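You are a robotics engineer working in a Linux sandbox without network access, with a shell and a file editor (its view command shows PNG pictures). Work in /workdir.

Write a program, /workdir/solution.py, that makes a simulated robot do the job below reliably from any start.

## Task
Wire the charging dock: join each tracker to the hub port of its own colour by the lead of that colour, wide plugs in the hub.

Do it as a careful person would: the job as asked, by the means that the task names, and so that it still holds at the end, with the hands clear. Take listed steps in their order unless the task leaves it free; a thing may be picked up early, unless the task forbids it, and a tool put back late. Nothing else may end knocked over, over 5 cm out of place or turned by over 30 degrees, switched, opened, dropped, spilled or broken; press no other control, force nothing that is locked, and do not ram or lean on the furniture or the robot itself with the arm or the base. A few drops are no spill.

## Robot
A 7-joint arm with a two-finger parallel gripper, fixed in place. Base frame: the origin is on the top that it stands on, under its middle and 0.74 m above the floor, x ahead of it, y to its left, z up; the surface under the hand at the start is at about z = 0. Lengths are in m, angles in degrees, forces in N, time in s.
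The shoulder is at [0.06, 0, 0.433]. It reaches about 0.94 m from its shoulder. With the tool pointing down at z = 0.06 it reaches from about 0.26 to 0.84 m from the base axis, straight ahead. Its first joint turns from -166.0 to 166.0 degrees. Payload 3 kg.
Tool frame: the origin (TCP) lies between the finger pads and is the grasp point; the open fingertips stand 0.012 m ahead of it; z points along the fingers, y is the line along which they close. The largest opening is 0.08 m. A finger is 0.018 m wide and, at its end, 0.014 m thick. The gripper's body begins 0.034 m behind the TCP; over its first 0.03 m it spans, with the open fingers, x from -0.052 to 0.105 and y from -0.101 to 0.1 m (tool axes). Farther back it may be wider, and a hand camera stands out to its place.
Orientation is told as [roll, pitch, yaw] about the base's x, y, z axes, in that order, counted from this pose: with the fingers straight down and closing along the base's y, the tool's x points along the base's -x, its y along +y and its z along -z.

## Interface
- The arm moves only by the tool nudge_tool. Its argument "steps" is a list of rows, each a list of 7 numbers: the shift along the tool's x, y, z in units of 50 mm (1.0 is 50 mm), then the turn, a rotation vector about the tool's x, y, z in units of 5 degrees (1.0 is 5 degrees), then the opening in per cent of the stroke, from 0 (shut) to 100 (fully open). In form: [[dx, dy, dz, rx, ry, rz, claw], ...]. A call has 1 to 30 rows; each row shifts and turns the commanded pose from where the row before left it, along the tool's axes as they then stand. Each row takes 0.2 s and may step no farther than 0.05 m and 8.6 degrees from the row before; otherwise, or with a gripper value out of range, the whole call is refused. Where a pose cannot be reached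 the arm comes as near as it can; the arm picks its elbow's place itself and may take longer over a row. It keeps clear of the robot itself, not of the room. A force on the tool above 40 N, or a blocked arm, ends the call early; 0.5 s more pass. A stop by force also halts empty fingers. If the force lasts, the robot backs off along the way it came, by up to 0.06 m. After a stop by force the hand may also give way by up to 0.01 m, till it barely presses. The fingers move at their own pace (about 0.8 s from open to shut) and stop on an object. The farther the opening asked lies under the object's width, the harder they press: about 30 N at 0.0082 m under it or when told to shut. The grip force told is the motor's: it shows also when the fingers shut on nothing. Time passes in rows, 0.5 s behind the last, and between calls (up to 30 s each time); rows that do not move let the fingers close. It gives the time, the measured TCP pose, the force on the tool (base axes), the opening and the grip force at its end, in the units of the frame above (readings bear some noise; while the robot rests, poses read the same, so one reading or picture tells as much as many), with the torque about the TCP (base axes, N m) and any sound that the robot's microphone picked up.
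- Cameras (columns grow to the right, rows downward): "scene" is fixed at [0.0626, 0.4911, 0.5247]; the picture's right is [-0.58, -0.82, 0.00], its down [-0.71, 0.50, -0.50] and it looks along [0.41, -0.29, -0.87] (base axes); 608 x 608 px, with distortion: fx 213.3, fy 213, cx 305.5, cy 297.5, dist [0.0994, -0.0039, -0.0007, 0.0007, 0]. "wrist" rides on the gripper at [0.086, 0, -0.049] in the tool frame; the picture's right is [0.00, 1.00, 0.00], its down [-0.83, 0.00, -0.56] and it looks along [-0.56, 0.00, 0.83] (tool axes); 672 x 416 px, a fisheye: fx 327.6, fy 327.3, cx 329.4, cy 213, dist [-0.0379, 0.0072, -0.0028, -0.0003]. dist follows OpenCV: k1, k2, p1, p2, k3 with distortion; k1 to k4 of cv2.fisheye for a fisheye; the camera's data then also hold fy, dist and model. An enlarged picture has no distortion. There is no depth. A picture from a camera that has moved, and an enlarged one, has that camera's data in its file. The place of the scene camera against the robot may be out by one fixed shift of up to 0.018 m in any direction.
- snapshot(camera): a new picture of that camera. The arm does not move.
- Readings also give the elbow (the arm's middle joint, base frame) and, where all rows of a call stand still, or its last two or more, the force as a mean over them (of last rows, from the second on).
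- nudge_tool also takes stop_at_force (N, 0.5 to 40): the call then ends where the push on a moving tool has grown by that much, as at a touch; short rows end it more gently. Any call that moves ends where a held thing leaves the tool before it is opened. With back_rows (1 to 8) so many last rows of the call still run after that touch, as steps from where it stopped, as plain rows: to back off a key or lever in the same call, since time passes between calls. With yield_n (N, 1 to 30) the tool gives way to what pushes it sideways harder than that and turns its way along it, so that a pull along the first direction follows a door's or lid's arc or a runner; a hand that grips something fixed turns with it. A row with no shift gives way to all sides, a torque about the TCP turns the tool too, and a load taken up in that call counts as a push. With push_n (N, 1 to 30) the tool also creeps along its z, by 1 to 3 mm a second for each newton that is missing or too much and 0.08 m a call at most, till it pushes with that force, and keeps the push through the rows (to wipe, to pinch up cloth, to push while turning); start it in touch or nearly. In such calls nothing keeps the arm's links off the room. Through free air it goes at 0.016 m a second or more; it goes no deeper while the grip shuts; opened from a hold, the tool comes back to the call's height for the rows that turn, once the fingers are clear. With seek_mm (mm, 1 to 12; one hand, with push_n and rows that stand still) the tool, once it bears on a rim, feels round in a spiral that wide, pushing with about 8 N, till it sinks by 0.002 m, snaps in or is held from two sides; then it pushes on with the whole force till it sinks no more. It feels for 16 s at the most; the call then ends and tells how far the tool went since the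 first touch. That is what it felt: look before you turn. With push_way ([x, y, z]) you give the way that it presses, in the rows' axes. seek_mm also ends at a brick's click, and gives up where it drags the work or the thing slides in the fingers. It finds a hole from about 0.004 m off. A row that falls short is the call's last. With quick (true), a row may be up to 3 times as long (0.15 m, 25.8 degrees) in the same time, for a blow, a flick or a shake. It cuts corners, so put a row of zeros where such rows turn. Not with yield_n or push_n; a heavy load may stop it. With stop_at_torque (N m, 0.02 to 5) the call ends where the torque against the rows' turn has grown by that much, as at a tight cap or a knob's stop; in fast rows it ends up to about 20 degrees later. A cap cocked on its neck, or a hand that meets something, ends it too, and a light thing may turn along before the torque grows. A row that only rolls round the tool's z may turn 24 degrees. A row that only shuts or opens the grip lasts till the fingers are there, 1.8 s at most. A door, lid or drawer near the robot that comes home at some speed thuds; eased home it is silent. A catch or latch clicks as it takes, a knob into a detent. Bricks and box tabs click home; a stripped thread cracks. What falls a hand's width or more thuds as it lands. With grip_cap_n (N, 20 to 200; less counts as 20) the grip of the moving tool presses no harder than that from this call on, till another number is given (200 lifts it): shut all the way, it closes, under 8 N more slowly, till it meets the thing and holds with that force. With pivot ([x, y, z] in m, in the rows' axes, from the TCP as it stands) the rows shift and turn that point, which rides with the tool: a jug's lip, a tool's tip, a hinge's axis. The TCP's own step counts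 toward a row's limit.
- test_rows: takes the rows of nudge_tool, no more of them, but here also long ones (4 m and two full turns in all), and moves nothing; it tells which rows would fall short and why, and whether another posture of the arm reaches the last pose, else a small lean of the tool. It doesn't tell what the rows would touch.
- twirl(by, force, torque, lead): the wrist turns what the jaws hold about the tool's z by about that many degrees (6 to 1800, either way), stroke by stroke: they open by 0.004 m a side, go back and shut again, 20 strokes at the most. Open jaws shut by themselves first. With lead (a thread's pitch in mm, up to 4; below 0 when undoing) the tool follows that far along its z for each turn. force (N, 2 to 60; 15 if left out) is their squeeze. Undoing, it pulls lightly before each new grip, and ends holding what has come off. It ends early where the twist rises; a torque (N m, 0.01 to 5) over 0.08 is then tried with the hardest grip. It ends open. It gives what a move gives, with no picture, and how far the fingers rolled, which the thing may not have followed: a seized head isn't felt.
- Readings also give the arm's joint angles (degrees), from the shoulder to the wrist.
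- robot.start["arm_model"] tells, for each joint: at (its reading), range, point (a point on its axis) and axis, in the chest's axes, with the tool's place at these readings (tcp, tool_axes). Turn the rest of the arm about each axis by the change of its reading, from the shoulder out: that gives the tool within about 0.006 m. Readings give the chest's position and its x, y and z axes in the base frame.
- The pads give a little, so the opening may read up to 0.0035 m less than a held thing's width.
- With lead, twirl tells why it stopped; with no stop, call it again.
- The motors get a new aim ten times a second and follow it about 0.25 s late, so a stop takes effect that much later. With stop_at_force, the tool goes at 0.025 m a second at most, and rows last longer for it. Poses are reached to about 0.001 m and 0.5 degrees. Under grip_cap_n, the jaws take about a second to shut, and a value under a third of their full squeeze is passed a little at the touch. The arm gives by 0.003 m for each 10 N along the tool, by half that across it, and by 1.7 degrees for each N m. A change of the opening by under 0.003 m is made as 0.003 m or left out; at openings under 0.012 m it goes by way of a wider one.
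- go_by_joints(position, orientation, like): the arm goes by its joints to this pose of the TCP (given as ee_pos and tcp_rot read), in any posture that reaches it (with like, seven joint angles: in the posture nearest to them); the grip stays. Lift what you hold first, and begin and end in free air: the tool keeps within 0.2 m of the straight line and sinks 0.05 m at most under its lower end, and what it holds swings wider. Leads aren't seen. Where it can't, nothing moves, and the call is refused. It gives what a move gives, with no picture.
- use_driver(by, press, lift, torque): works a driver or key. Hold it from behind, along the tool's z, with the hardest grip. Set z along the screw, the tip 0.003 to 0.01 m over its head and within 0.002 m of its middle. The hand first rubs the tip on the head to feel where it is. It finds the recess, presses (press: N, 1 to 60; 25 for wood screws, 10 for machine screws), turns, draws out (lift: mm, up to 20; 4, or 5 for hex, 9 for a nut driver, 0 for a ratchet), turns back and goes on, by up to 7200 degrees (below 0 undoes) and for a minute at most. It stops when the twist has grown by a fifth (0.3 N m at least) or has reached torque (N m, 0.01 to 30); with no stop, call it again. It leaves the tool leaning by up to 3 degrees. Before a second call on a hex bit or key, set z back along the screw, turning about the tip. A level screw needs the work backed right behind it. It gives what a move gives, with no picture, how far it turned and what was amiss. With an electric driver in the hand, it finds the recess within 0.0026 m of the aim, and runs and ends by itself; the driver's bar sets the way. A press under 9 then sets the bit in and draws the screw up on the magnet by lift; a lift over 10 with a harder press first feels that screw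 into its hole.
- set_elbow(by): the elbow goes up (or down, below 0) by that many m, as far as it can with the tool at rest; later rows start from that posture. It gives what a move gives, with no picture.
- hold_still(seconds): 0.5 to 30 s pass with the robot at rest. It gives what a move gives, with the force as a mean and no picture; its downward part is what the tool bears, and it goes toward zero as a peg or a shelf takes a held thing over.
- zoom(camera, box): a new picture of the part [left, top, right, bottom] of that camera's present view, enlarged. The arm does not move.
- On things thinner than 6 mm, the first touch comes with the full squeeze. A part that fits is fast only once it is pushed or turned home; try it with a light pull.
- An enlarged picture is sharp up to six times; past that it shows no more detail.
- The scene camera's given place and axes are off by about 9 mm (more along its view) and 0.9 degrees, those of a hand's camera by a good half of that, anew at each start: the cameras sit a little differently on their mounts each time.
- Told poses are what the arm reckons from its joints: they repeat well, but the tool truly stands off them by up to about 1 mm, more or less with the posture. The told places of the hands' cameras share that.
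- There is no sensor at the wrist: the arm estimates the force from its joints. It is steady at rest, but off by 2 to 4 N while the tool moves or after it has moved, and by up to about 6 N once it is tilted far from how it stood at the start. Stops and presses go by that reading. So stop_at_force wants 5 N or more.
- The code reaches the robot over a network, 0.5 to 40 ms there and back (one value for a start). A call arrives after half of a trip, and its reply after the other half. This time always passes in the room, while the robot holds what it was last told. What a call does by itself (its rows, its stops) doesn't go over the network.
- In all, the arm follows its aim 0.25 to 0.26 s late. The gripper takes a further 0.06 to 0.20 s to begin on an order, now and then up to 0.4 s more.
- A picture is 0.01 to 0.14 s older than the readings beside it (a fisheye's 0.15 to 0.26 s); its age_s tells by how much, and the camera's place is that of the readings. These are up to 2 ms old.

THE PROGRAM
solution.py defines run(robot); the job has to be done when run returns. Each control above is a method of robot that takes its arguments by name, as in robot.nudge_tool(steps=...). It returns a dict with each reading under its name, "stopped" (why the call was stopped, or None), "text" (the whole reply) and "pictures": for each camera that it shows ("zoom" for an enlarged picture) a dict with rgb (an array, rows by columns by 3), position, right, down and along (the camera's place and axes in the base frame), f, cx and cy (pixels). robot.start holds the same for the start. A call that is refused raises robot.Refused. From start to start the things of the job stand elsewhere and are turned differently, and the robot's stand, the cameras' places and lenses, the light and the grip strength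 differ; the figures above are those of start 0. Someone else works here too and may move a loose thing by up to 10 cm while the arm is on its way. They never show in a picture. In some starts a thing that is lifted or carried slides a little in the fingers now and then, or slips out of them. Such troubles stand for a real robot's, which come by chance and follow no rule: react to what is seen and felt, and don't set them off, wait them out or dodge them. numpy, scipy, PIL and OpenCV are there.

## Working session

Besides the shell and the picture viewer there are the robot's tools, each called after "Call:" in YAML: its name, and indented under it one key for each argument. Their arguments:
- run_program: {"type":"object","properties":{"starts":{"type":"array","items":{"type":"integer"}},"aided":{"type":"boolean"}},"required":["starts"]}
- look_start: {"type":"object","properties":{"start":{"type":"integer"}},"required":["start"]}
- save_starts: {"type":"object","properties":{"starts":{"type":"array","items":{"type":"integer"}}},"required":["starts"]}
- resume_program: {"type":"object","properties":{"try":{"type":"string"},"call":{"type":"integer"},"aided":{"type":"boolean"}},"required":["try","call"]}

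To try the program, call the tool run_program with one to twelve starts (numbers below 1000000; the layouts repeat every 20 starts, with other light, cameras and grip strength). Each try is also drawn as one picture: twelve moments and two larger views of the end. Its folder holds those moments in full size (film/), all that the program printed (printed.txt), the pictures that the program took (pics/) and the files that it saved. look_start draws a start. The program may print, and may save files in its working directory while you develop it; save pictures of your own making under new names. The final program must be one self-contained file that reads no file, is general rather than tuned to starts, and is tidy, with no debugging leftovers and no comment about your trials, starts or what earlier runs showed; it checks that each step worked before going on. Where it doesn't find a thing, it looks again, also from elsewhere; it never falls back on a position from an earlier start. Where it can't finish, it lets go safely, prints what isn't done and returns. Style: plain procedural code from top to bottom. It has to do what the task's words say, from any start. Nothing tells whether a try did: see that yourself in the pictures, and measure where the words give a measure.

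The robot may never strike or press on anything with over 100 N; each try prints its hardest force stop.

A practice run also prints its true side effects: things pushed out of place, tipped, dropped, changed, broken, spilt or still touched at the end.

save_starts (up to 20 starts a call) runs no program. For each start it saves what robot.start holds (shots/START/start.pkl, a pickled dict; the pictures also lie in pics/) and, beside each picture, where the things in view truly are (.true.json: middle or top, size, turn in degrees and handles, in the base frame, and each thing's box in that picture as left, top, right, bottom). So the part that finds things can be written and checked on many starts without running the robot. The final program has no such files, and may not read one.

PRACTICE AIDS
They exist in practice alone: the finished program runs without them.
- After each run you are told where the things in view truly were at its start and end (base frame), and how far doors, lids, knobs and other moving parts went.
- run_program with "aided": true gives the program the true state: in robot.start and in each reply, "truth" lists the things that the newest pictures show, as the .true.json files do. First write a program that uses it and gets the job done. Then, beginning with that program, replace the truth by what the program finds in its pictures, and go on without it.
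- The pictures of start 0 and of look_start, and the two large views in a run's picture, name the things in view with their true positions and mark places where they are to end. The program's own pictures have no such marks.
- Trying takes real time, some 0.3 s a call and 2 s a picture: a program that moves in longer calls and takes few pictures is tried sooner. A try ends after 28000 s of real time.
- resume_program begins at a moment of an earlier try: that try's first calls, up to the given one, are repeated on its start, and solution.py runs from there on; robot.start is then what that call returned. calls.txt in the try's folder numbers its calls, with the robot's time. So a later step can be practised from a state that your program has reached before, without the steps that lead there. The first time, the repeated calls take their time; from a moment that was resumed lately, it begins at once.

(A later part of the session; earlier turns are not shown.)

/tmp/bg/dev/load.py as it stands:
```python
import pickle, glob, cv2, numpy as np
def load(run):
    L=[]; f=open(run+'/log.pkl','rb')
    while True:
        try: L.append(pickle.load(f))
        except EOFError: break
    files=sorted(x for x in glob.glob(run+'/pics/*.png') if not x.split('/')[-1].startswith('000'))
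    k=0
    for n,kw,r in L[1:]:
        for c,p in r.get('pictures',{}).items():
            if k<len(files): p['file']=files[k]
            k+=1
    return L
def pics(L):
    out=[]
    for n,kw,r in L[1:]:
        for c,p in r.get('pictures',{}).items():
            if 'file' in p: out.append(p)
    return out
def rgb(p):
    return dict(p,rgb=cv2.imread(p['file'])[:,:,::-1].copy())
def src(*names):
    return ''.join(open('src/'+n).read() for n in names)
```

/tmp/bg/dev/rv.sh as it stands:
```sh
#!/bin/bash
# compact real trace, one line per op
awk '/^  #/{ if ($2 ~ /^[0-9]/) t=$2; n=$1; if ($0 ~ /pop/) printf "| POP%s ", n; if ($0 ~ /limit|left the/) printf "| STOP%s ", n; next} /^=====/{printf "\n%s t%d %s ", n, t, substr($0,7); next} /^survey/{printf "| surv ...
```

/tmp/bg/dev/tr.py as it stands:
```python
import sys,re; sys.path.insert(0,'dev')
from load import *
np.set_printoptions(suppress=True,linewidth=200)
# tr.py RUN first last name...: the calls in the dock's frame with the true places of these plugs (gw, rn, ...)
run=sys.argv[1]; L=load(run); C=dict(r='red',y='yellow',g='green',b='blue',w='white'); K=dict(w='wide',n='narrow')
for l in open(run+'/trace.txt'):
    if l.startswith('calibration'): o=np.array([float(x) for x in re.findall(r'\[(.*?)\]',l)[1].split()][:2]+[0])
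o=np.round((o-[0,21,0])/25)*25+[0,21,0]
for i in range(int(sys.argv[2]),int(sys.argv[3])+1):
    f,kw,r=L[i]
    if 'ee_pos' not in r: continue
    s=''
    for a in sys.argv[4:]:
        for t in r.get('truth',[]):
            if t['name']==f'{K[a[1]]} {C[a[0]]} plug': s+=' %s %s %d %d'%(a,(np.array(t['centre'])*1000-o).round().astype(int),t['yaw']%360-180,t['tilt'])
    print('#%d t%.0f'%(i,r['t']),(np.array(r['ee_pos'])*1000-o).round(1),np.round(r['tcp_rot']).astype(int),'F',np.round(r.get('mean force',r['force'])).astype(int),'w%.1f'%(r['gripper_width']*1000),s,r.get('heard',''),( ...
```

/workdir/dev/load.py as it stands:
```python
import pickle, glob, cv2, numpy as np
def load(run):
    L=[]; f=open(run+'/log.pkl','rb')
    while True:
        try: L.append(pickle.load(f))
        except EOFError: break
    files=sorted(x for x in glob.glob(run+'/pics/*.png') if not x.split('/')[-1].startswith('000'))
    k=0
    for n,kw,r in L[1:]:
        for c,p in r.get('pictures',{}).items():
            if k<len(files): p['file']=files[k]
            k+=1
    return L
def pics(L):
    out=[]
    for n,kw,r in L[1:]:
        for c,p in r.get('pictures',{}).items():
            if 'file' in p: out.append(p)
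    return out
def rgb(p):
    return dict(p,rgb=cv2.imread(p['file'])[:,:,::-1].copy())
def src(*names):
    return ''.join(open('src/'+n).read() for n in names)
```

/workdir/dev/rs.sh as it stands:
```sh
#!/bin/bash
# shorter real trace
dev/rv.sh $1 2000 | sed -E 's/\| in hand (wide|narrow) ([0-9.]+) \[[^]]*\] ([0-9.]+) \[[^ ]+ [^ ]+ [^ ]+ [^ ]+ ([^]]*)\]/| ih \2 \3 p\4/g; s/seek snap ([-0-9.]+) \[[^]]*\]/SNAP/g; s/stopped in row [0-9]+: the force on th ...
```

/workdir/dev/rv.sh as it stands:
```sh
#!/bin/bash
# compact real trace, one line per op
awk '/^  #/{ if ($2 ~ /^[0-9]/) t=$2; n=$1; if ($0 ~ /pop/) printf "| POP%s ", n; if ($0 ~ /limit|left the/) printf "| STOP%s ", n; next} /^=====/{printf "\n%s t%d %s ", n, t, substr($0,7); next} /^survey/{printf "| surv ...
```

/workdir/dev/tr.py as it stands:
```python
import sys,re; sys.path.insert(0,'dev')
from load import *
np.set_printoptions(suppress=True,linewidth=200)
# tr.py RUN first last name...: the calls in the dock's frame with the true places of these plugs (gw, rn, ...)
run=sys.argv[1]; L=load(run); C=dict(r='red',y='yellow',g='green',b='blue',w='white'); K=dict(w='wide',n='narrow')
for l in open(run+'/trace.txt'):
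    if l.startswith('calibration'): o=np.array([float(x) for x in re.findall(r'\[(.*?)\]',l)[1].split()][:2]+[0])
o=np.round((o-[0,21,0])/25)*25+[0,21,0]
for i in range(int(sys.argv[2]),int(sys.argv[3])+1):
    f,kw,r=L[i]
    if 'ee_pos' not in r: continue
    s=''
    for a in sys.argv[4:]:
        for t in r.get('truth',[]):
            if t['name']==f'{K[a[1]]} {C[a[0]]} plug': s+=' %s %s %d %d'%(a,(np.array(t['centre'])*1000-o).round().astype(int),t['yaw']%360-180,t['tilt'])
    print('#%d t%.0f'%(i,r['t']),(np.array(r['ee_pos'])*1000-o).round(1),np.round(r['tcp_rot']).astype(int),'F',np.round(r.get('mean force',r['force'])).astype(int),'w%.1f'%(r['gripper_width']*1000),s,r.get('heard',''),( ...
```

```bash
cd /workdir; ls runs | tail -4; dev/rs.sh runs/027_start161 260
```

```text
025_start176
025_start179
026_start161
027_start161
| survey | s 0.74 -0.8 -59.5 | s 0.79 -1.4 -3.5 | s 0.66 -0.1 -46.9 | s 0.84 -0.6 10.4 | s 0.93 -0.7 -28.7 | s 0.74 -0.8 -1.4 | s 0.84 -0. -37.5 | s 0.63 -0.4 14.9 | s 0.63 0.2 6.7 | survey 
#20 t480 white wide 0.96 [55.1 153.1] 92 True -0.29 | grip rolling at -1 tilt 2 roll -16 open 17 price 1.64 | take failed 10.0 0.0083 
#29 t499 white wide 0.91 [54.6 150.5] 92 True -0.39 | grip any at 20 tilt 7 open 15 price 3.37 | put down [-5. 170.] 52 
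#40 t517 white wide 0.9 [8.1 168.8] -111 True -0.36 | grip rolling at -1 tilt 2 roll 16 open 17 price 0.60 | take failed 10.0 0.0083 
#49 t536 white wide 0.74 [6.9 158.5] -111 True -0.25 | grip rolling at -1 tilt 2 roll -16 open 17 price 1.64 | take failed 9.4 0.0083 
#58 t555 white wide 0.69 [10.5 167.3] 72 True -0.57 | grip any at 0 tilt 7 open 15 price 3.27 | put down [-50. 100.] 34 
#69 t572 white wide 0.78 [-57.2 89.1] 53 True 0.27 | grip rolling at 1 tilt 16 roll -16 open 17 price 1.92 | take failed 4.3 0.009 
#78 t589 white wide 0.91 [-64.8 88.1] 47 0.32 | grip cord at -100 tilt 7 turn -4 open 12 out [-28. 64.] price 4.94 | arch 0.94 [-1. 1. 1.] | take failed 0.4 0.0022 
#91 t609 white wide 0.88 [-102.1 134.3] -93 True -0.7 | grip rolling at -1 tilt 2 roll 16 open 17 out [19. -1.] price 1.55 | take failed 9.6 0.0083 
#100 t628 white wide 0.73 [-99.6 127.4] -95 True -0.24 | grip rolling at 1 tilt 16 roll 16 open 17 out [19. -2.] price 4.51 | take failed 11.9 0.0083 
#109 t646 white wide 0.72 [-97.4 122.5] -99 True -0.3 | grip any at 0 tilt 7 turn -15 open 21 out [19. -3.] price 6.35 | put down [-35. 100.] 34 
#121 t669 white wide 0.92 [-32. 95.3] -176 0.24 | grip any at 0 tilt 7 turn -180 open 22 price 4.31 refused 6 | put down [-35. 100.] 34 
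#132 t691 white wide 0.72 [-28.4 99.] 3 True 0.26 | grip rolling at -1 tilt 2 roll -16 open 17 price 0.52 | take failed 2.7 0.009 | s 0.75 0.2 -59.3 | s 0.81 -0.2 28.3 | s 0.69 -0.2 -48.2 | s 0.83 -0.8 9. | s 0.94 -0.8 9.6 | s 0.76 -1.1 -2.2 | s 0.85 -0.2 -46.
#151 t719 white wide 0.6 [-46.5 68.9] 124 0.12 | grip any at 0 tilt 7 roll -11 open 22 price 5.66 | put down [-35. 100.] 34 
#164 t740 white wide 0.54 [-47.4 73.7] 143 0.04 | grip any at 20 tilt 7 roll -4 open 22 price 4.68 | put down [-50. 100.] 34 
#175 t761 white wide 0.64 [-63. 78.7] 121 True 0.15 | grip any at 20 tilt 7 turn 15 roll -8 open 21 price 4.32 | put down [-35. 100.] 34 
#188 t783 white wide 0.6 [-51.6 81.1] 115 0.14 | grip any at 20 tilt 7 roll -8 open 22 price 4.35 | put down [-35. 100.] 34 
#199 t803 white wide 0.79 [-46.2 84.7] 109 0.22 | grip any at 0 tilt 7 turn -15 roll -8 open 28 price 4.21 | put down [-35. 100.] 34 
#212 t823 white wide 0.5 [-46.9 69.6] 68 0.08 | grip any at 10 tilt 7 roll -8 open 22 out [-6. 3.] price 8.87 | take failed 0.9 0.0168 
#220 t836 white wide 0.0 [-140.4 153.6] 152 0.0 | s 0.75 -0.5 -72.6 | s 0.8 -1. 2.2 | s 0.68 -0.3 -55.3 | s 0.83 -0.7 14. | s 0.93 -0.6 15.5 | s 0.83 -0.5 -8.2 | s 0.86 -0.1 -42.5 | s 0.62 -0.3 23.6 | s 0.63 0.2 10.9 
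#228 t847 white wide 0.58 [-50.2 71.1] 72 0.12 | grip any at 10 tilt 7 roll -8 open 22 price 7.15 | take failed 0.5 0.0165 
#236 t860 white wide 0.0 [-136.5 149.6] 134 0.0 
#238 t862 white wide 0.61 [-50.6 71.] 72 0.16 | grip any at 0 tilt 7 roll -8 open 22 price 10.45 | take failed 1.4 0.0168 
#246 t876 white wide 0.65 [-53.7 66.3] 76 0.28 | grip any at 10 tilt 7 turn -14 roll -11 open 28 out [-19. 5.] price 18.28 | take failed 18.2 
#252 t885 white wide 0.56 [-55. 66.8] 75 0.22 | grip any at 10 tilt 7 roll -11 open 22 price 19.89 | take failed 18.9 
#258 t896 white wide 0.0 [-142.9 152.5] 152 0.0 
#260 t899 white wide 0.52 [-58.9 68.6] 82 0.12 | grip any at 20 tilt 7 roll -8 open 22 price 15.24 | put down [-50. 100.] 34 
#271 t916 white wide 0.65 [-55.2 86.8] 102 0.35 | grip any at 0 tilt 7 turn -15 roll -8 open 28 price 4.79 | take failed 0.2 0.017 
#279 t930 white wide 0.46 [-58.9 85.3] 93 0.08 | grip any at 20 tilt 7 turn -15 roll -8 open 28 price 7.42 | put down [-35. 100.] 34 
#290 t952 white wide 0.73 [-43.3 93.3] 105 0.25 | grip any at 10 tilt 7 turn -15 roll -8 open 28 price 5.10 | put down [-35. 100.] 34 | s 0.75 -0.4 -74.3 | s 0.81 -0.7 23.5 | s 0.68 -0.4 -57.9 | s 0.82 -0.8 20. | s 0.95 -0.5 -29.3 | s 0.81 -0.5 -11.2 | s 0.86 
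```

View /workdir/runs/027_start161/film.png

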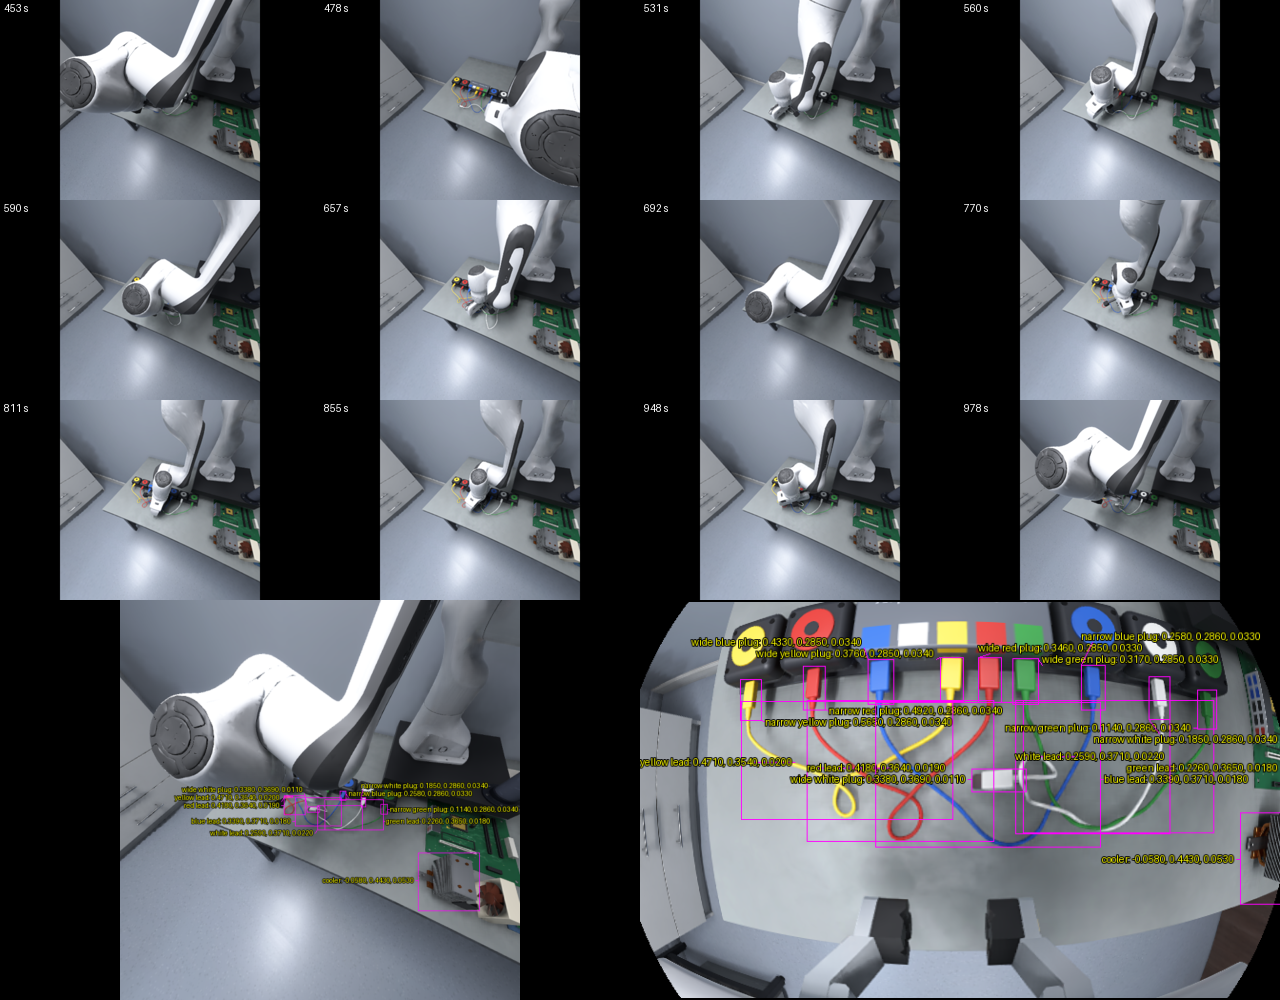

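```bash
cd /workdir; cat dev/mont.py | head -30; sed -n '/^  #20 /,/^  #60 /p' runs/027_start161/trace.txt | cut -c1-165; python3 dev/tr.py runs/027_start161 20 58 ww
```

```text
import sys; sys.path.insert(0,'dev')
from load import *
run=sys.argv[1]; L=load(run)
ims=[]
for a in sys.argv[2:]:
    n=int(a)
    while not any('file' in p for p in L[n][2].get('pictures',{}).values()) or L[n][0] not in('zoom','snapshot'): n+=1
    p=list(L[n][2]['pictures'].values())[0]
    im=cv2.imread(p['file']); s=600/im.shape[0]; im=cv2.resize(im,(600,600),interpolation=cv2.INTER_AREA)
    cv2.putText(im,'#%d'%n,(5,22),0,0.8,(0,0,255),2); ims.append(im)
c=min(3,len(ims))
while len(ims)%c: ims.append(0*ims[0])
cv2.imwrite('/tmp/m.png',np.vstack([np.hstack(ims[i:i+c]) for i in range(0,len(ims),c)]))
  #20 zoom {'camera': 'wrist', 'box': [165, 5, 495, 335]}
===== white wide 0.96 [ 55.1 153.1] 92 True -0.29
  #21 test_rows every row is in reach
grip rolling at -1 tilt 2 turn 0 roll -16 open 17 run-in 0 out [0. 0.] price 1.64 refused 0
  #22 485.1 [0.4289, 0.4366, 0.0568] [15.9, 1.8, -177.4] F [1.0, 0.9, 1.1] w 0.017 0.1 [40, 48, 12, 106, -33, 42, -106]  
  #23 487.4 [0.4287, 0.4378, 0.0259] [15.9, 1.8, -177.4] F [1.5, 1.1, 2.0] w 0.017 0.6 [41, 53, 11, 104, -34, 40, -105]  stopped in row 9: the force on the tool chan
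  #24 491.5 [0.429, 0.4166, 0.0147] [0.3, 2.2, -178.1] F [-4.6, 0.9, 10.9] w 0.017 0.5 [33, 51, 11, 114, -38, 17, -105]  
  #25 492.6 [0.4296, 0.414, 0.0149] [0.4, 2.3, -178.3] F [-0.8, -2.9, 9.6] w 0.0083 41.7 [33, 51, 11, 115, -38, 17, -104]  
take failed 10.0 0.0083
  #26 494.5 [0.4293, 0.4146, 0.0159] [0.4, 2.3, -178.4] F [0.8, 0.3, 0.4] w 0.0173 0.1 [33, 51, 11, 115, -38, 17, -104]  
  #27 496.6 [0.4292, 0.4146, 0.09] [0.3, 2.1, -178.4] F [1.0, -0.1, -1.1] w 0.0262 0.1 [28, 40, 17, 121, -35, 22, -108]  
  #28 499.7 [0.4056, 0.47, 0.1222] [0.0, 32.2, 90.0] F [1.6, 0.1, 0.3] w 0.0262 0.0 [60, 48, -2, 92, -16, 69, -22]  
  #29 zoom {'camera': 'wrist', 'box': [165, 5, 495, 335]}
===== white wide 0.91 [ 54.6 150.5] 92 True -0.39
  #30 test_rows every row is in reach
grip any at 20 tilt 7 turn 0 roll 0 open 15 run-in 0 out [0. 0.] price 3.37 refused 0
  #31 504.1 [0.4484, 0.4219, 0.0562] [0.1, 7.0, -178.3] F [0.2, -0.3, 0.1] w 0.0152 0.1 [34, 46, 10, 116, -42, 17, -101]  
  #32 506.4 [0.4481, 0.422, 0.0132] [0.0, 7.0, -178.4] F [1.3, 1.7, 0.2] w 0.0152 0.0 [37, 52, 7, 112, -44, 14, -98]  
  #33 507.3 [0.4481, 0.4221, 0.0132] [0.0, 7.0, -178.4] F [1.0, 1.8, 0.3] w 0.008 42.6 [37, 52, 7, 112, -44, 14, -98]  
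  #34 test_rows every row is in reach
put down [ -5. 170.] 52
  #35 510.1 [0.3845, 0.4297, 0.0566] [-0.1, 7.2, 141.9] F [1.4, 0.4, 0.6] w 0.008 41.4 [48, 42, 4, 122, -31, 19, -62]  
  #36 512.4 [0.3843, 0.4296, 0.0133] [-0.2, 7.1, 141.4] F [0.8, -0.2, 1.8] w 0.008 42.1 [50, 49, 1, 118, -32, 16, -60]  
  #37 513.3 [0.3843, 0.4297, 0.0133] [-0.1, 7.1, 141.4] F [0.4, 0.0, 0.1] w 0.022 0.1 [49, 49, 2, 118, -32, 16, -60]  
  #38 515.2 [0.3827, 0.4296, 0.0899] [0.0, 6.9, 141.5] F [1.7, 1.3, -1.2] w 0.026 0.0 [45, 37, 6, 124, -30, 22, -63]  
  #39 517.3 [0.3506, 0.5029, 0.122] [0.0, 31.9, 89.8] F [1.3, 0.3, -0.7] w 0.026 0.1 [65, 48, -2, 92, -13, 70, -18]  
  #40 zoom {'camera': 'wrist', 'box': [165, 5, 495, 335]}
===== white wide 0.9 [  8.1 168.8] -111 True -0.36
  #41 test_rows every row is in reach
grip rolling at -1 tilt 2 turn 0 roll 16 open 17 run-in 0 out [0. 0.] price 0.60 refused 0
  #42 522.0 [0.3901, 0.4522, 0.0572] [-15.9, 1.9, -21.1] F [0.4, -0.1, 0.9] w 0.017 0.1 [70, 49, -16, 106, 16, 44, 66]  
  #43 524.2 [0.3894, 0.4515, 0.0259] [-16.0, 1.8, -21.0] F [0.5, -0.7, 0.7] w 0.017 0.4 [69, 53, -15, 104, 16, 41, 66]  stopped in row 9: the force on the tool chang
  #44 528.4 [0.3818, 0.4309, 0.0128] [0.4, 2.0, -20.9] F [0.6, 2.1, 3.8] w 0.0168 0.0 [61, 49, -5, 118, 25, 14, 55]  
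  #45 529.5 [0.3818, 0.4302, 0.0126] [0.0, 2.4, -21.1] F [0.3, -0.9, 3.8] w 0.0083 42.4 [61, 49, -5, 118, 25, 14, 55]  
take failed 10.0 0.0083
  #46 530.8 [0.3819, 0.4299, 0.0126] [0.0, 2.4, -21.0] F [1.8, 0.8, -0.2] w 0.0173 0.0 [61, 49, -5, 118, 25, 14, 54]  
  #47 532.9 [0.381, 0.4298, 0.0892] [0.0, 2.1, -20.9] F [1.7, 0.0, -1.4] w 0.0262 0.2 [64, 37, -9, 125, 22, 20, 57]  
  #48 536.4 [0.4068, 0.4776, 0.1229] [-0.1, 31.7, 89.8] F [0.0, 0.3, 0.6] w 0.0262 0.1 [59, 49, 0, 90, -17, 69, -21]  
  #49 zoom {'camera': 'wrist', 'box': [165, 5, 495, 335]}
===== white wide 0.74 [  6.9 158.5] -111 True -0.25
  #50 test_rows every row is in reach
grip rolling at -1 tilt 2 turn 0 roll -16 open 17 run-in 0 out [0. 0.] price 1.64 refused 0
  #51 541.3 [0.3799, 0.4172, 0.0574] [15.9, 2.0, -20.1] F [1.1, -0.8, -0.8] w 0.0173 0.0 [39, 44, 18, 130, 39, -8, 32]  
  #52 543.7 [0.3801, 0.4174, 0.0253] [15.9, 2.0, -20.1] F [1.8, 0.4, 1.0] w 0.0173 0.1 [37, 50, 19, 127, 37, -11, 31]  stopped in row 9: the force on the tool change
  #53 547.8 [0.387, 0.4369, 0.0126] [-0.1, 2.0, -20.5] F [1.1, -3.4, 4.2] w 0.017 0.0 [67, 51, -10, 116, 34, 17, 48]  
  #54 548.7 [0.387, 0.4382, 0.0125] [0.0, 1.9, -20.5] F [1.0, -1.4, 3.5] w 0.0083 41.8 [67, 51, -10, 116, 34, 17, 48]  
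take failed 9.4 0.0083
  #55 550.1 [0.3862, 0.4383, 0.0125] [0.0, 1.8, -20.5] F [2.0, -0.7, 2.8] w 0.0173 0.1 [67, 51, -10, 116, 34, 17, 49]  
  #56 552.0 [0.3869, 0.4375, 0.0894] [0.2, 1.9, -20.6] F [0.7, -0.6, -2.6] w 0.0262 0.0 [72, 39, -16, 122, 32, 23, 51]  
  #57 555.5 [0.4043, 0.4667, 0.1227] [0.4, 32.3, 90.3] F [1.8, -0.2, 0.2] w 0.0262 0.0 [65, 48, -7, 93, -12, 68, -25]  
  #58 zoom {'camera': 'wrist', 'box': [165, 5, 495, 335]}
===== white wide 0.69 [ 10.5 167.3] 72 True -0.57
  #59 test_rows every row is in reach
grip any at 0 tilt 7 turn 0 roll 0 open 15 run-in 0 out [0. 0.] price 3.27 refused 0
  #60 559.6 [0.3844, 0.4393, 0.0575] [-0.1, 7.0, 161.6] F [1.0, -0.7, 0.1] w 0.0152 0.1 [49, 42, 3, 121, -32, 16, -80]  Traceback (most recent call last):
  File "/workdir/dev/tr.py", line 8, in <module>
    o=np.round((o-[0,21,0])/25)*25+[0,21,0]
                ^
NameError: name 'o' is not defined
```

```bash
cd /workdir; python3 dev/mont.py runs/027_start161 20 29 40 49 58 69 78 91 109 121 132 151
```

```text
(no output)
```

View /tmp/m.png

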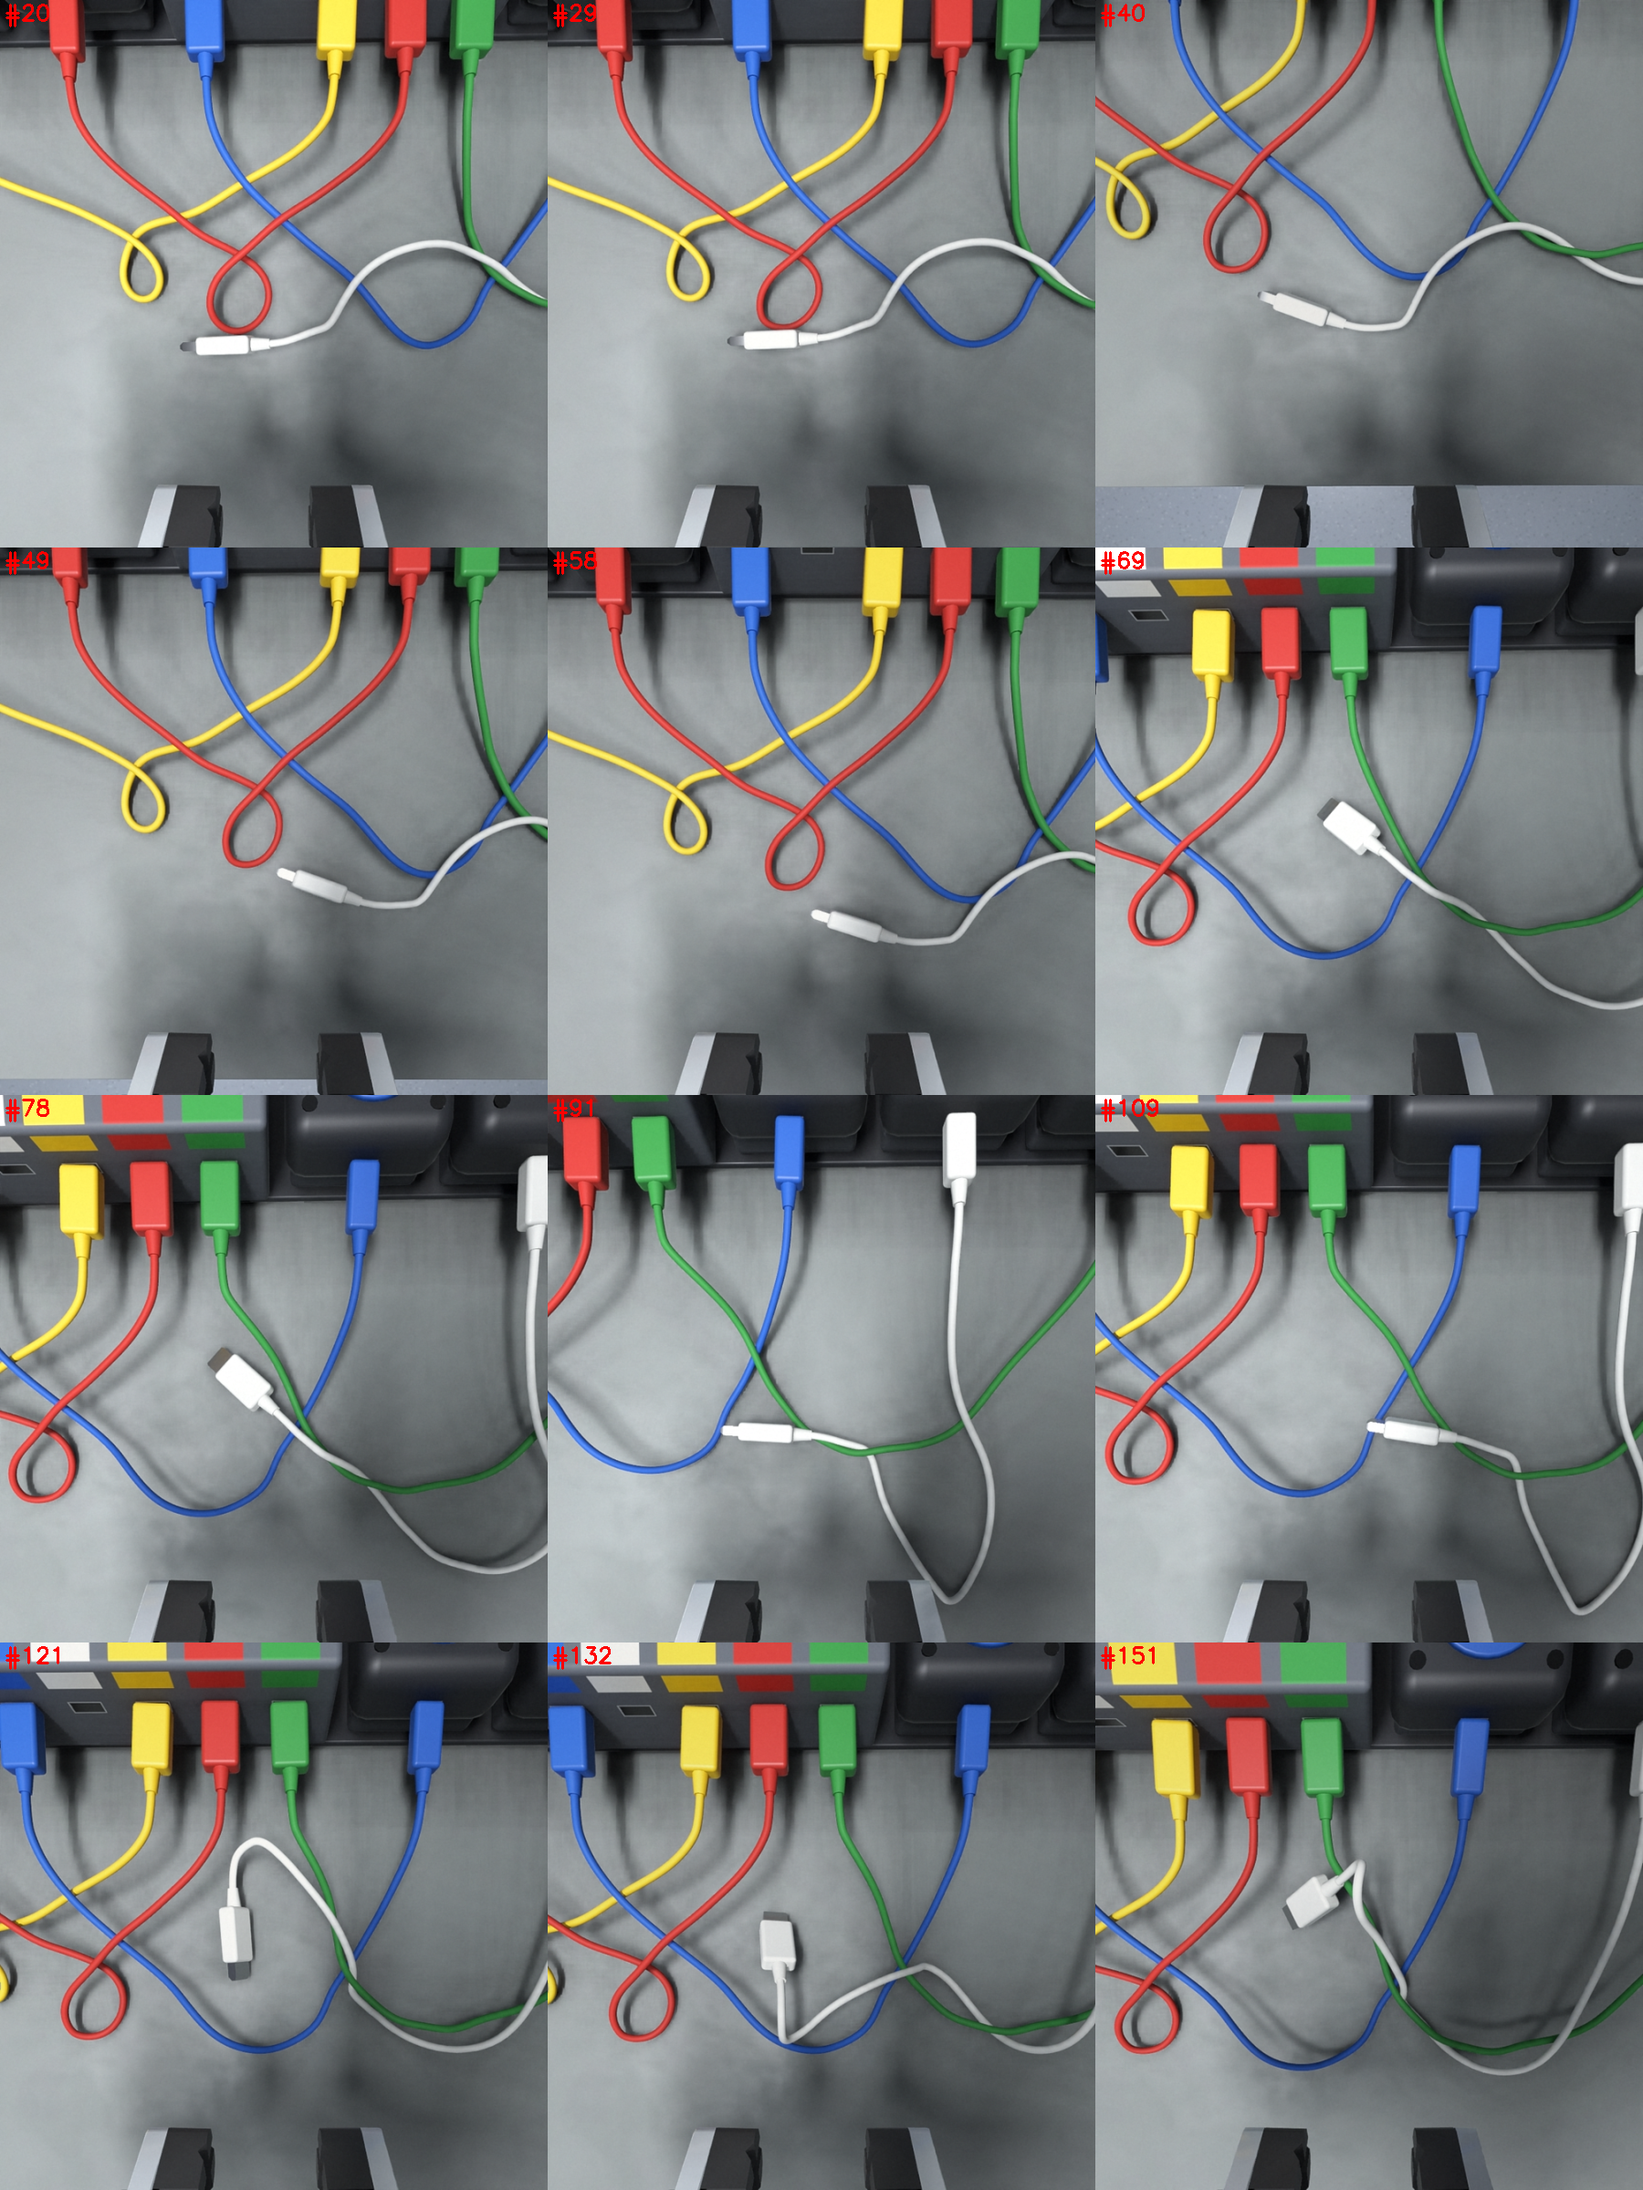

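```bash
cd /workdir; for r in runs/02[0-5]_* runs/01[5-9]_*; do [ -f $r/trace.txt ] && dev/rs.sh $r 200 | grep "rolling" | sed "s|^|$(basename $r) |"; done | cut -c1-215; cat dev/tr.py; ls dev
```

```text
022_start102 #166 t278 yellow narrow 0.74 [129.5 71.8] 49 True -0.16 | grip rolling at -1 tilt 2 roll -16 open 13 price 1.55 | ih 0.47 0.8 p-196.5 | SNAP | s 0.52 2. 32.5 
022_start114 #87 t125 yellow narrow 0.41 [124.5 107.5] 65 True 0.31 | grip rolling at -1 tilt 2 roll -16 open 13 price 0.50 | take failed 1.8 0.0046 
022_start114 #373 t588 red narrow 0.74 [129.4 122.3] 12 True -0.22 | grip rolling at -1 tilt 2 roll -16 open 13 price 2.13 | ih 0.46 0.55 p-335.6 | put down [100. 100.] 17 | survey 
022_start114 #415 t655 red narrow 0.77 [87.8 144.1] 12 True -0.17 | grip rolling at -1 tilt 2 roll 16 open 13 price 1.11 | ih 0.6 0.75 p-18.9 | press True 0.0114 [1.2, 8.9, -0.1] | short 0.5 | press True True 0.00
022_start117 #128 t210 red narrow 0.7 [174.2 71.7] 65 True -0.15 | grip rolling at -1 tilt 2 roll -16 open 13 out [-27. 12.] price 4.80 | STOP#133 | take failed 3.0 0.0 
022_start118 #134 t186 yellow narrow 0.78 [99.9 99.8] 49 True -0.32 | grip rolling at -1 tilt 2 roll -16 open 13 price 0.50 | ih 0.73 0.77 p-37.4 | press True 0.0116 [1.1, 16.7, -2.0] | short 4.7 | ih 0.72 0.77 p-
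023_start138 #87 t137 yellow narrow 0.75 [99.2 99.3] 50 True -0.31 | grip rolling at -1 tilt 2 roll -16 open 13 price 0.50 | ih 0.67 0.76 p-42.9 | seek -1.3 [0.0, -0.0036, 0.0013] | press True 0.0116 [0.1, 9.5, -4
024_start145 #95 t143 yellow wide 0.75 [90.9 98.3] -38 True -0.27 | grip rolling at -1 tilt 2 roll 16 open 17 price 0.50 | ih 0.66 0.6 p25.7 | press True 0.015 [2.3, 24.8, -4.4] | short 3.8 | press True True 0.004
024_start156 #398 t642 blue wide 0.64 [-34.2 157.8] 24 True -0.2 | grip rolling at -1 tilt 2 roll 16 open 17 price 1.30 | take failed 9.2 0.0084 
024_start156 #407 t659 blue wide 0.71 [-23.5 159.7] 32 True -0.13 | grip rolling at 0 tilt 9 roll -16 open 17 price 2.00 | take failed 10.3 0.0084 
024_start156 #427 t695 blue wide 0.72 [-17.7 101.2] 12 True -0.3 | grip rolling at 0 tilt 9 roll -16 open 17 price 0.94 | take failed 10.2 0.0165 
024_start156 #436 t712 blue wide 0.75 [-11.9 102.8] 10 True -0.32 | grip rolling at 1 tilt 16 roll 16 open 17 price 2.34 | take failed 11.2 0.0081 
024_start156 #462 t759 blue wide 0.76 [-21.6 110.9] 9 True -0.18 | grip rolling at 0 tilt 9 roll 16 open 17 price 1.44 | take failed 10.1 0.0084 
024_start156 #471 t776 blue wide 0.71 [-9.2 112.9] 12 True -0.32 | grip rolling at -1 tilt 2 roll 16 open 17 price 2.82 | take failed 9.2 0.0084 
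024_start156 #497 t825 blue wide 0.78 [-8.7 149.3] 40 True -0.27 | grip rolling at 0 tilt 9 roll 16 open 17 price 1.57 | take failed 10.1 0.0084 
024_start156 #506 t844 blue wide 0.78 [-2.2 155.5] 42 True -0.29 | grip rolling at 1 tilt 16 roll -16 open 17 price 3.40 | take failed 11.6 0.0165 
024_start156 #526 t880 blue wide 0.74 [-31. 121.9] 15 True -0.32 | grip rolling at -1 tilt 2 roll -16 open 17 price 0.98 | take failed 9.7 0.0081 
024_start156 #535 t896 blue wide 0.76 [-37.6 121.5] 14 True -0.26 | grip rolling at -1 tilt 2 roll 16 open 17 price 2.46 | take failed 9.2 0.0081 
024_start156 #555 t933 blue wide 0.68 [-34.8 99.7] 1 True -0.38 | grip rolling at -1 tilt 2 roll 16 open 17 price 3.73 | take failed 9.0 0.0 
024_start156 #575 t966 blue wide 0.7 [-44.6 98.6] -10 True -0.35 | grip rolling at 1 tilt 16 roll -16 open 17 price 2.04 | STOP#580 | take failed 11.5 0.0081 
024_start156 #584 t982 blue wide 0.77 [-52. 101.6] -10 True -0.18 | grip rolling at 0 tilt 9 roll 16 open 17 price 3.50 | take failed 10.1 0.0084 
025_start161 #97 t155 blue narrow 0.72 [-131. 70.3] -12 True -0.29 | grip rolling at 0 tilt 9 roll -16 open 13 price 0.85 | take failed 11.0 0.0 
025_start163 #194 t325 blue narrow 0.79 [-155.7 147.2] -130 True -0.28 | grip rolling at -1 tilt 2 roll 16 open 13 price 0.50 | ih 0.66 0.67 p-28.5 | put down [-20. 120.] -17 
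025_start166 #245 t399 red narrow 0.67 [43.6 147.1] -7 True -0.04 | grip rolling at -1 tilt 2 roll 16 open 13 out [2. 16.] price 0.88 | ih 0.42 0.65 p-214.7 | SNAP | s 0.61 -1.6 -0.7 
025_start172 #230 t383 red narrow 0.78 [152.1 164.3] 67 True -0.15 | grip rolling at -1 tilt 2 roll -16 open 13 price 1.48 | ih 0.62 0.58 p-41.7 | press True True 0.0115 [2.2, 17.4, -5.0] | s 0.55 -4. -11. 
import sys,re; sys.path.insert(0,'dev')
from load import *
np.set_printoptions(suppress=True,linewidth=200)
# tr.py RUN first last name...: the calls in the dock's frame with the true places of these plugs (gw, rn, ...)
run=sys.argv[1]; L=load(run); C=dict(r='red',y='yellow',g='green',b='blue',w='white'); K=dict(w='wide',n='narrow')
for l in open(run+'/trace.txt'):
    if l.startswith('calibration'): o=np.array([float(x) for x in re.findall(r'\[(.*?)\]',l)[1].split()][:2]+[0])
o=np.round((o-[0,21,0])/25)*25+[0,21,0]
for i in range(int(sys.argv[2]),int(sys.argv[3])+1):
    f,kw,r=L[i]
    if 'ee_pos' not in r: continue
    s=''
    for a in sys.argv[4:]:
        for t in r.get('truth',[]):
            if t['name']==f'{K[a[1]]} {C[a[0]]} plug': s+=' %s %s %d %d'%(a,(np.array(t['centre'])*1000-o).round().astype(int),t['yaw']%360-180,t['tilt'])
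    print('#%d t%.0f'%(i,r['t']),(np.array(r['ee_pos'])*1000-o).round(1),np.round(r['tcp_rot']).astype(int),'F',np.round(r.get('mean force',r['force'])).astype(int),'w%.1f'%(r['gripper_width']*1000),s,r.get('heard',''),(r['stopped'] or '')[11:60])
a.png
b.png
ba0.py
ba1.py
cal.py
ci.py
cv.py
det.py
e1.py
e10.py
e2.py
e3.py
e4.py
e5.py
e6.py
e7.py
e8.py
e9.py
ex1.py
fake.py
ff.py
first.py
fit.py
flat.py
fv.sh
gh.py
harness.py
hub.py
ih2.py
ih3.py
inhand.py
ins.py
ins2.py
ins3.py
lay.py
layouts.pkl
lib0.py
load.py
m_scene0.png
m_scene1.png
m_wrist0.png
m_wrist1.png
mk.sh
mont.py
mp.py
ops.py
ord.sh
ov.py
phys.py
pl0.py
pl1.py
rp.py
rs.sh
rv.sh
sec.py
show.py
src_013
src_014
src_015
src_017
src_018
src_019
src_022
src_023
src_024
src_025
stub.py
sv.py
t1.py
t10.py
t2.py
t3.py
t4.py
t5.py
t6.py
t7.py
t8.py
t9.py
top0.py
tr.py
tv0.py
tv1.py
x0.py
x1.py
x2.py
y0.py
y1.py
y2.py
y3.py
zm.py
```

```bash
cd /workdir; cat dev/load.py; echo ----; cat dev/mp.py | head -50; python3 - <<'EOF'
import pickle
f=open('/workdir/runs/027_start161/log.pkl','rb'); L=[]
try:
    while 1: L.append(pickle.load(f))
except EOFError: pass
for i in (20,22,23,24,25,26,27,40,42,43,44,45,46,47,49):
    for t in L[i][2].get('truth',[]):
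        if t['name']=='wide white plug': print(i,{k:v for k,v in t.items() if k not in('name','box','boxes')})
EOF
```

```text
import pickle, glob, cv2, numpy as np
def load(run):
    L=[]; f=open(run+'/log.pkl','rb')
    while True:
        try: L.append(pickle.load(f))
        except EOFError: break
    files=sorted(x for x in glob.glob(run+'/pics/*.png') if not x.split('/')[-1].startswith('000'))
    k=0
    for n,kw,r in L[1:]:
        for c,p in r.get('pictures',{}).items():
            if k<len(files): p['file']=files[k]
            k+=1
    return L
def pics(L):
    out=[]
    for n,kw,r in L[1:]:
        for c,p in r.get('pictures',{}).items():
            if 'file' in p: out.append(p)
    return out
def rgb(p):
    return dict(p,rgb=cv2.imread(p['file'])[:,:,::-1].copy())
def src(*names):
    return ''.join(open('src/'+n).read() for n in names)
----
"""Rebuild the bench (maps and plugs) from a real run's pictures up to a call: used by small tests."""
import sys; ARGS=sys.argv[1:]; sys.argv=sys.argv[:1]
exec(open('dev/rp.py').read().split("if __name__")[0])
def downs(S,upto):
    L=S[0]; out=[]
    for n,(f,kw,r) in enumerate(L[:upto+1]):
        if f=='zoom' and kw['camera']=='wrist' and kw['box'][2]-kw['box'][0] in (320,330,380,400) and n>12: out.append(n)
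    return out
def rebuild(run,upto,first=None):
    S=setup(run)
    ns=[]
    for l in open(run+'/trace.txt'):
        m=re.match(r'\s+#(\d+) zoom',l)
        if m: ns.append(int(m[1]))
        if l.startswith('survey'): break
    bench=dict(ports=PORTS,seated=set(),proud=set(),tries=dict.fromkeys(PORTS,0),missed={k:[] for k in PORTS},map={c:np.zeros(MAP_SHAPE,np.float32) for c in COLOURS},plugs=[],moved=None,waiting=None,curl=1,overlaps=set())
    for n in [n for n in downs(S,upto) if n>=ns[-3]]:
        try: bench['seated']=bench_at(S,n)['seated']
        except Exception: pass
        bench['plugs']=[p for p in bench['plugs'] if port_of(p) not in bench['seated']]
        arm,view=view_at(S,n); ev=bench_evidence(view); px=project(view,map_points()); seen=in_picture(view,px)&(sample(ev['clear'],px)>.9)
        for c in COLOURS:
            bench['map'][c][seen]=sample(ev['cords'][c],px[seen])>.55
            if missing(bench,c): update_plugs(bench,view,ev,c)
    return S,bench
20 {'centre': [0.428, 0.424, 0.011], 'size': [0.016, 0.009, 0.045], 'yaw': 2.0, 'tilt': 78, 'foot_top_z': [-0.002, 0.023]}
22 {'centre': [0.428, 0.424, 0.011], 'size': [0.016, 0.009, 0.045], 'yaw': 2.0, 'tilt': 78, 'foot_top_z': [-0.002, 0.023]}
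23 {'centre': [0.428, 0.423, 0.009], 'size': [0.016, 0.009, 0.045], 'yaw': 94.0, 'tilt': 90, 'foot_top_z': [0.0, 0.018]}
24 {'centre': [0.428, 0.42, 0.009], 'size': [0.016, 0.009, 0.045], 'yaw': 0.0, 'tilt': 87, 'foot_top_z': [0.0, 0.018]}
25 {'centre': [0.429, 0.414, 0.009], 'size': [0.016, 0.009, 0.045], 'yaw': -21.0, 'tilt': 88, 'foot_top_z': [0.0, 0.018]}
26 {'centre': [0.429, 0.415, 0.009], 'size': [0.016, 0.009, 0.045], 'yaw': -1.0, 'tilt': 84, 'foot_top_z': [-0.001, 0.019]}
27 {'centre': [0.427, 0.421, 0.01], 'size': [0.016, 0.009, 0.045], 'yaw': 2.0, 'tilt': 81, 'foot_top_z': [-0.001, 0.022]}
40 {'centre': [0.382, 0.439, 0.009], 'size': [0.016, 0.009, 0.045], 'yaw': 70.0, 'tilt': 90, 'foot_top_z': [0.0, 0.017]}
42 {'centre': [0.382, 0.439, 0.009], 'size': [0.016, 0.009, 0.045], 'yaw': 70.0, 'tilt': 90, 'foot_top_z': [0.0, 0.017]}
43 {'centre': [0.382, 0.439, 0.009], 'size': [0.016, 0.009, 0.045], 'yaw': 63.0, 'tilt': 89, 'foot_top_z': [0.0, 0.018]}
44 {'centre': [0.382, 0.434, 0.008], 'size': [0.016, 0.009, 0.045], 'yaw': -13.0, 'tilt': 90, 'foot_top_z': [0.0, 0.016]}
45 {'centre': [0.381, 0.431, 0.008], 'size': [0.016, 0.009, 0.045], 'yaw': -81.0, 'tilt': 90, 'foot_top_z': [0.0, 0.016]}
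46 {'centre': [0.382, 0.429, 0.008], 'size': [0.016, 0.009, 0.045], 'yaw': 44.0, 'tilt': 90, 'foot_top_z': [0.0, 0.016]}
47 {'centre': [0.382, 0.429, 0.008], 'size': [0.016, 0.009, 0.045], 'yaw': 44.0, 'tilt': 90, 'foot_top_z': [0.0, 0.016]}
49 {'centre': [0.382, 0.429, 0.008], 'size': [0.016, 0.009, 0.045], 'yaw': 44.0, 'tilt': 90, 'foot_top_z': [0.0, 0.016]}
```

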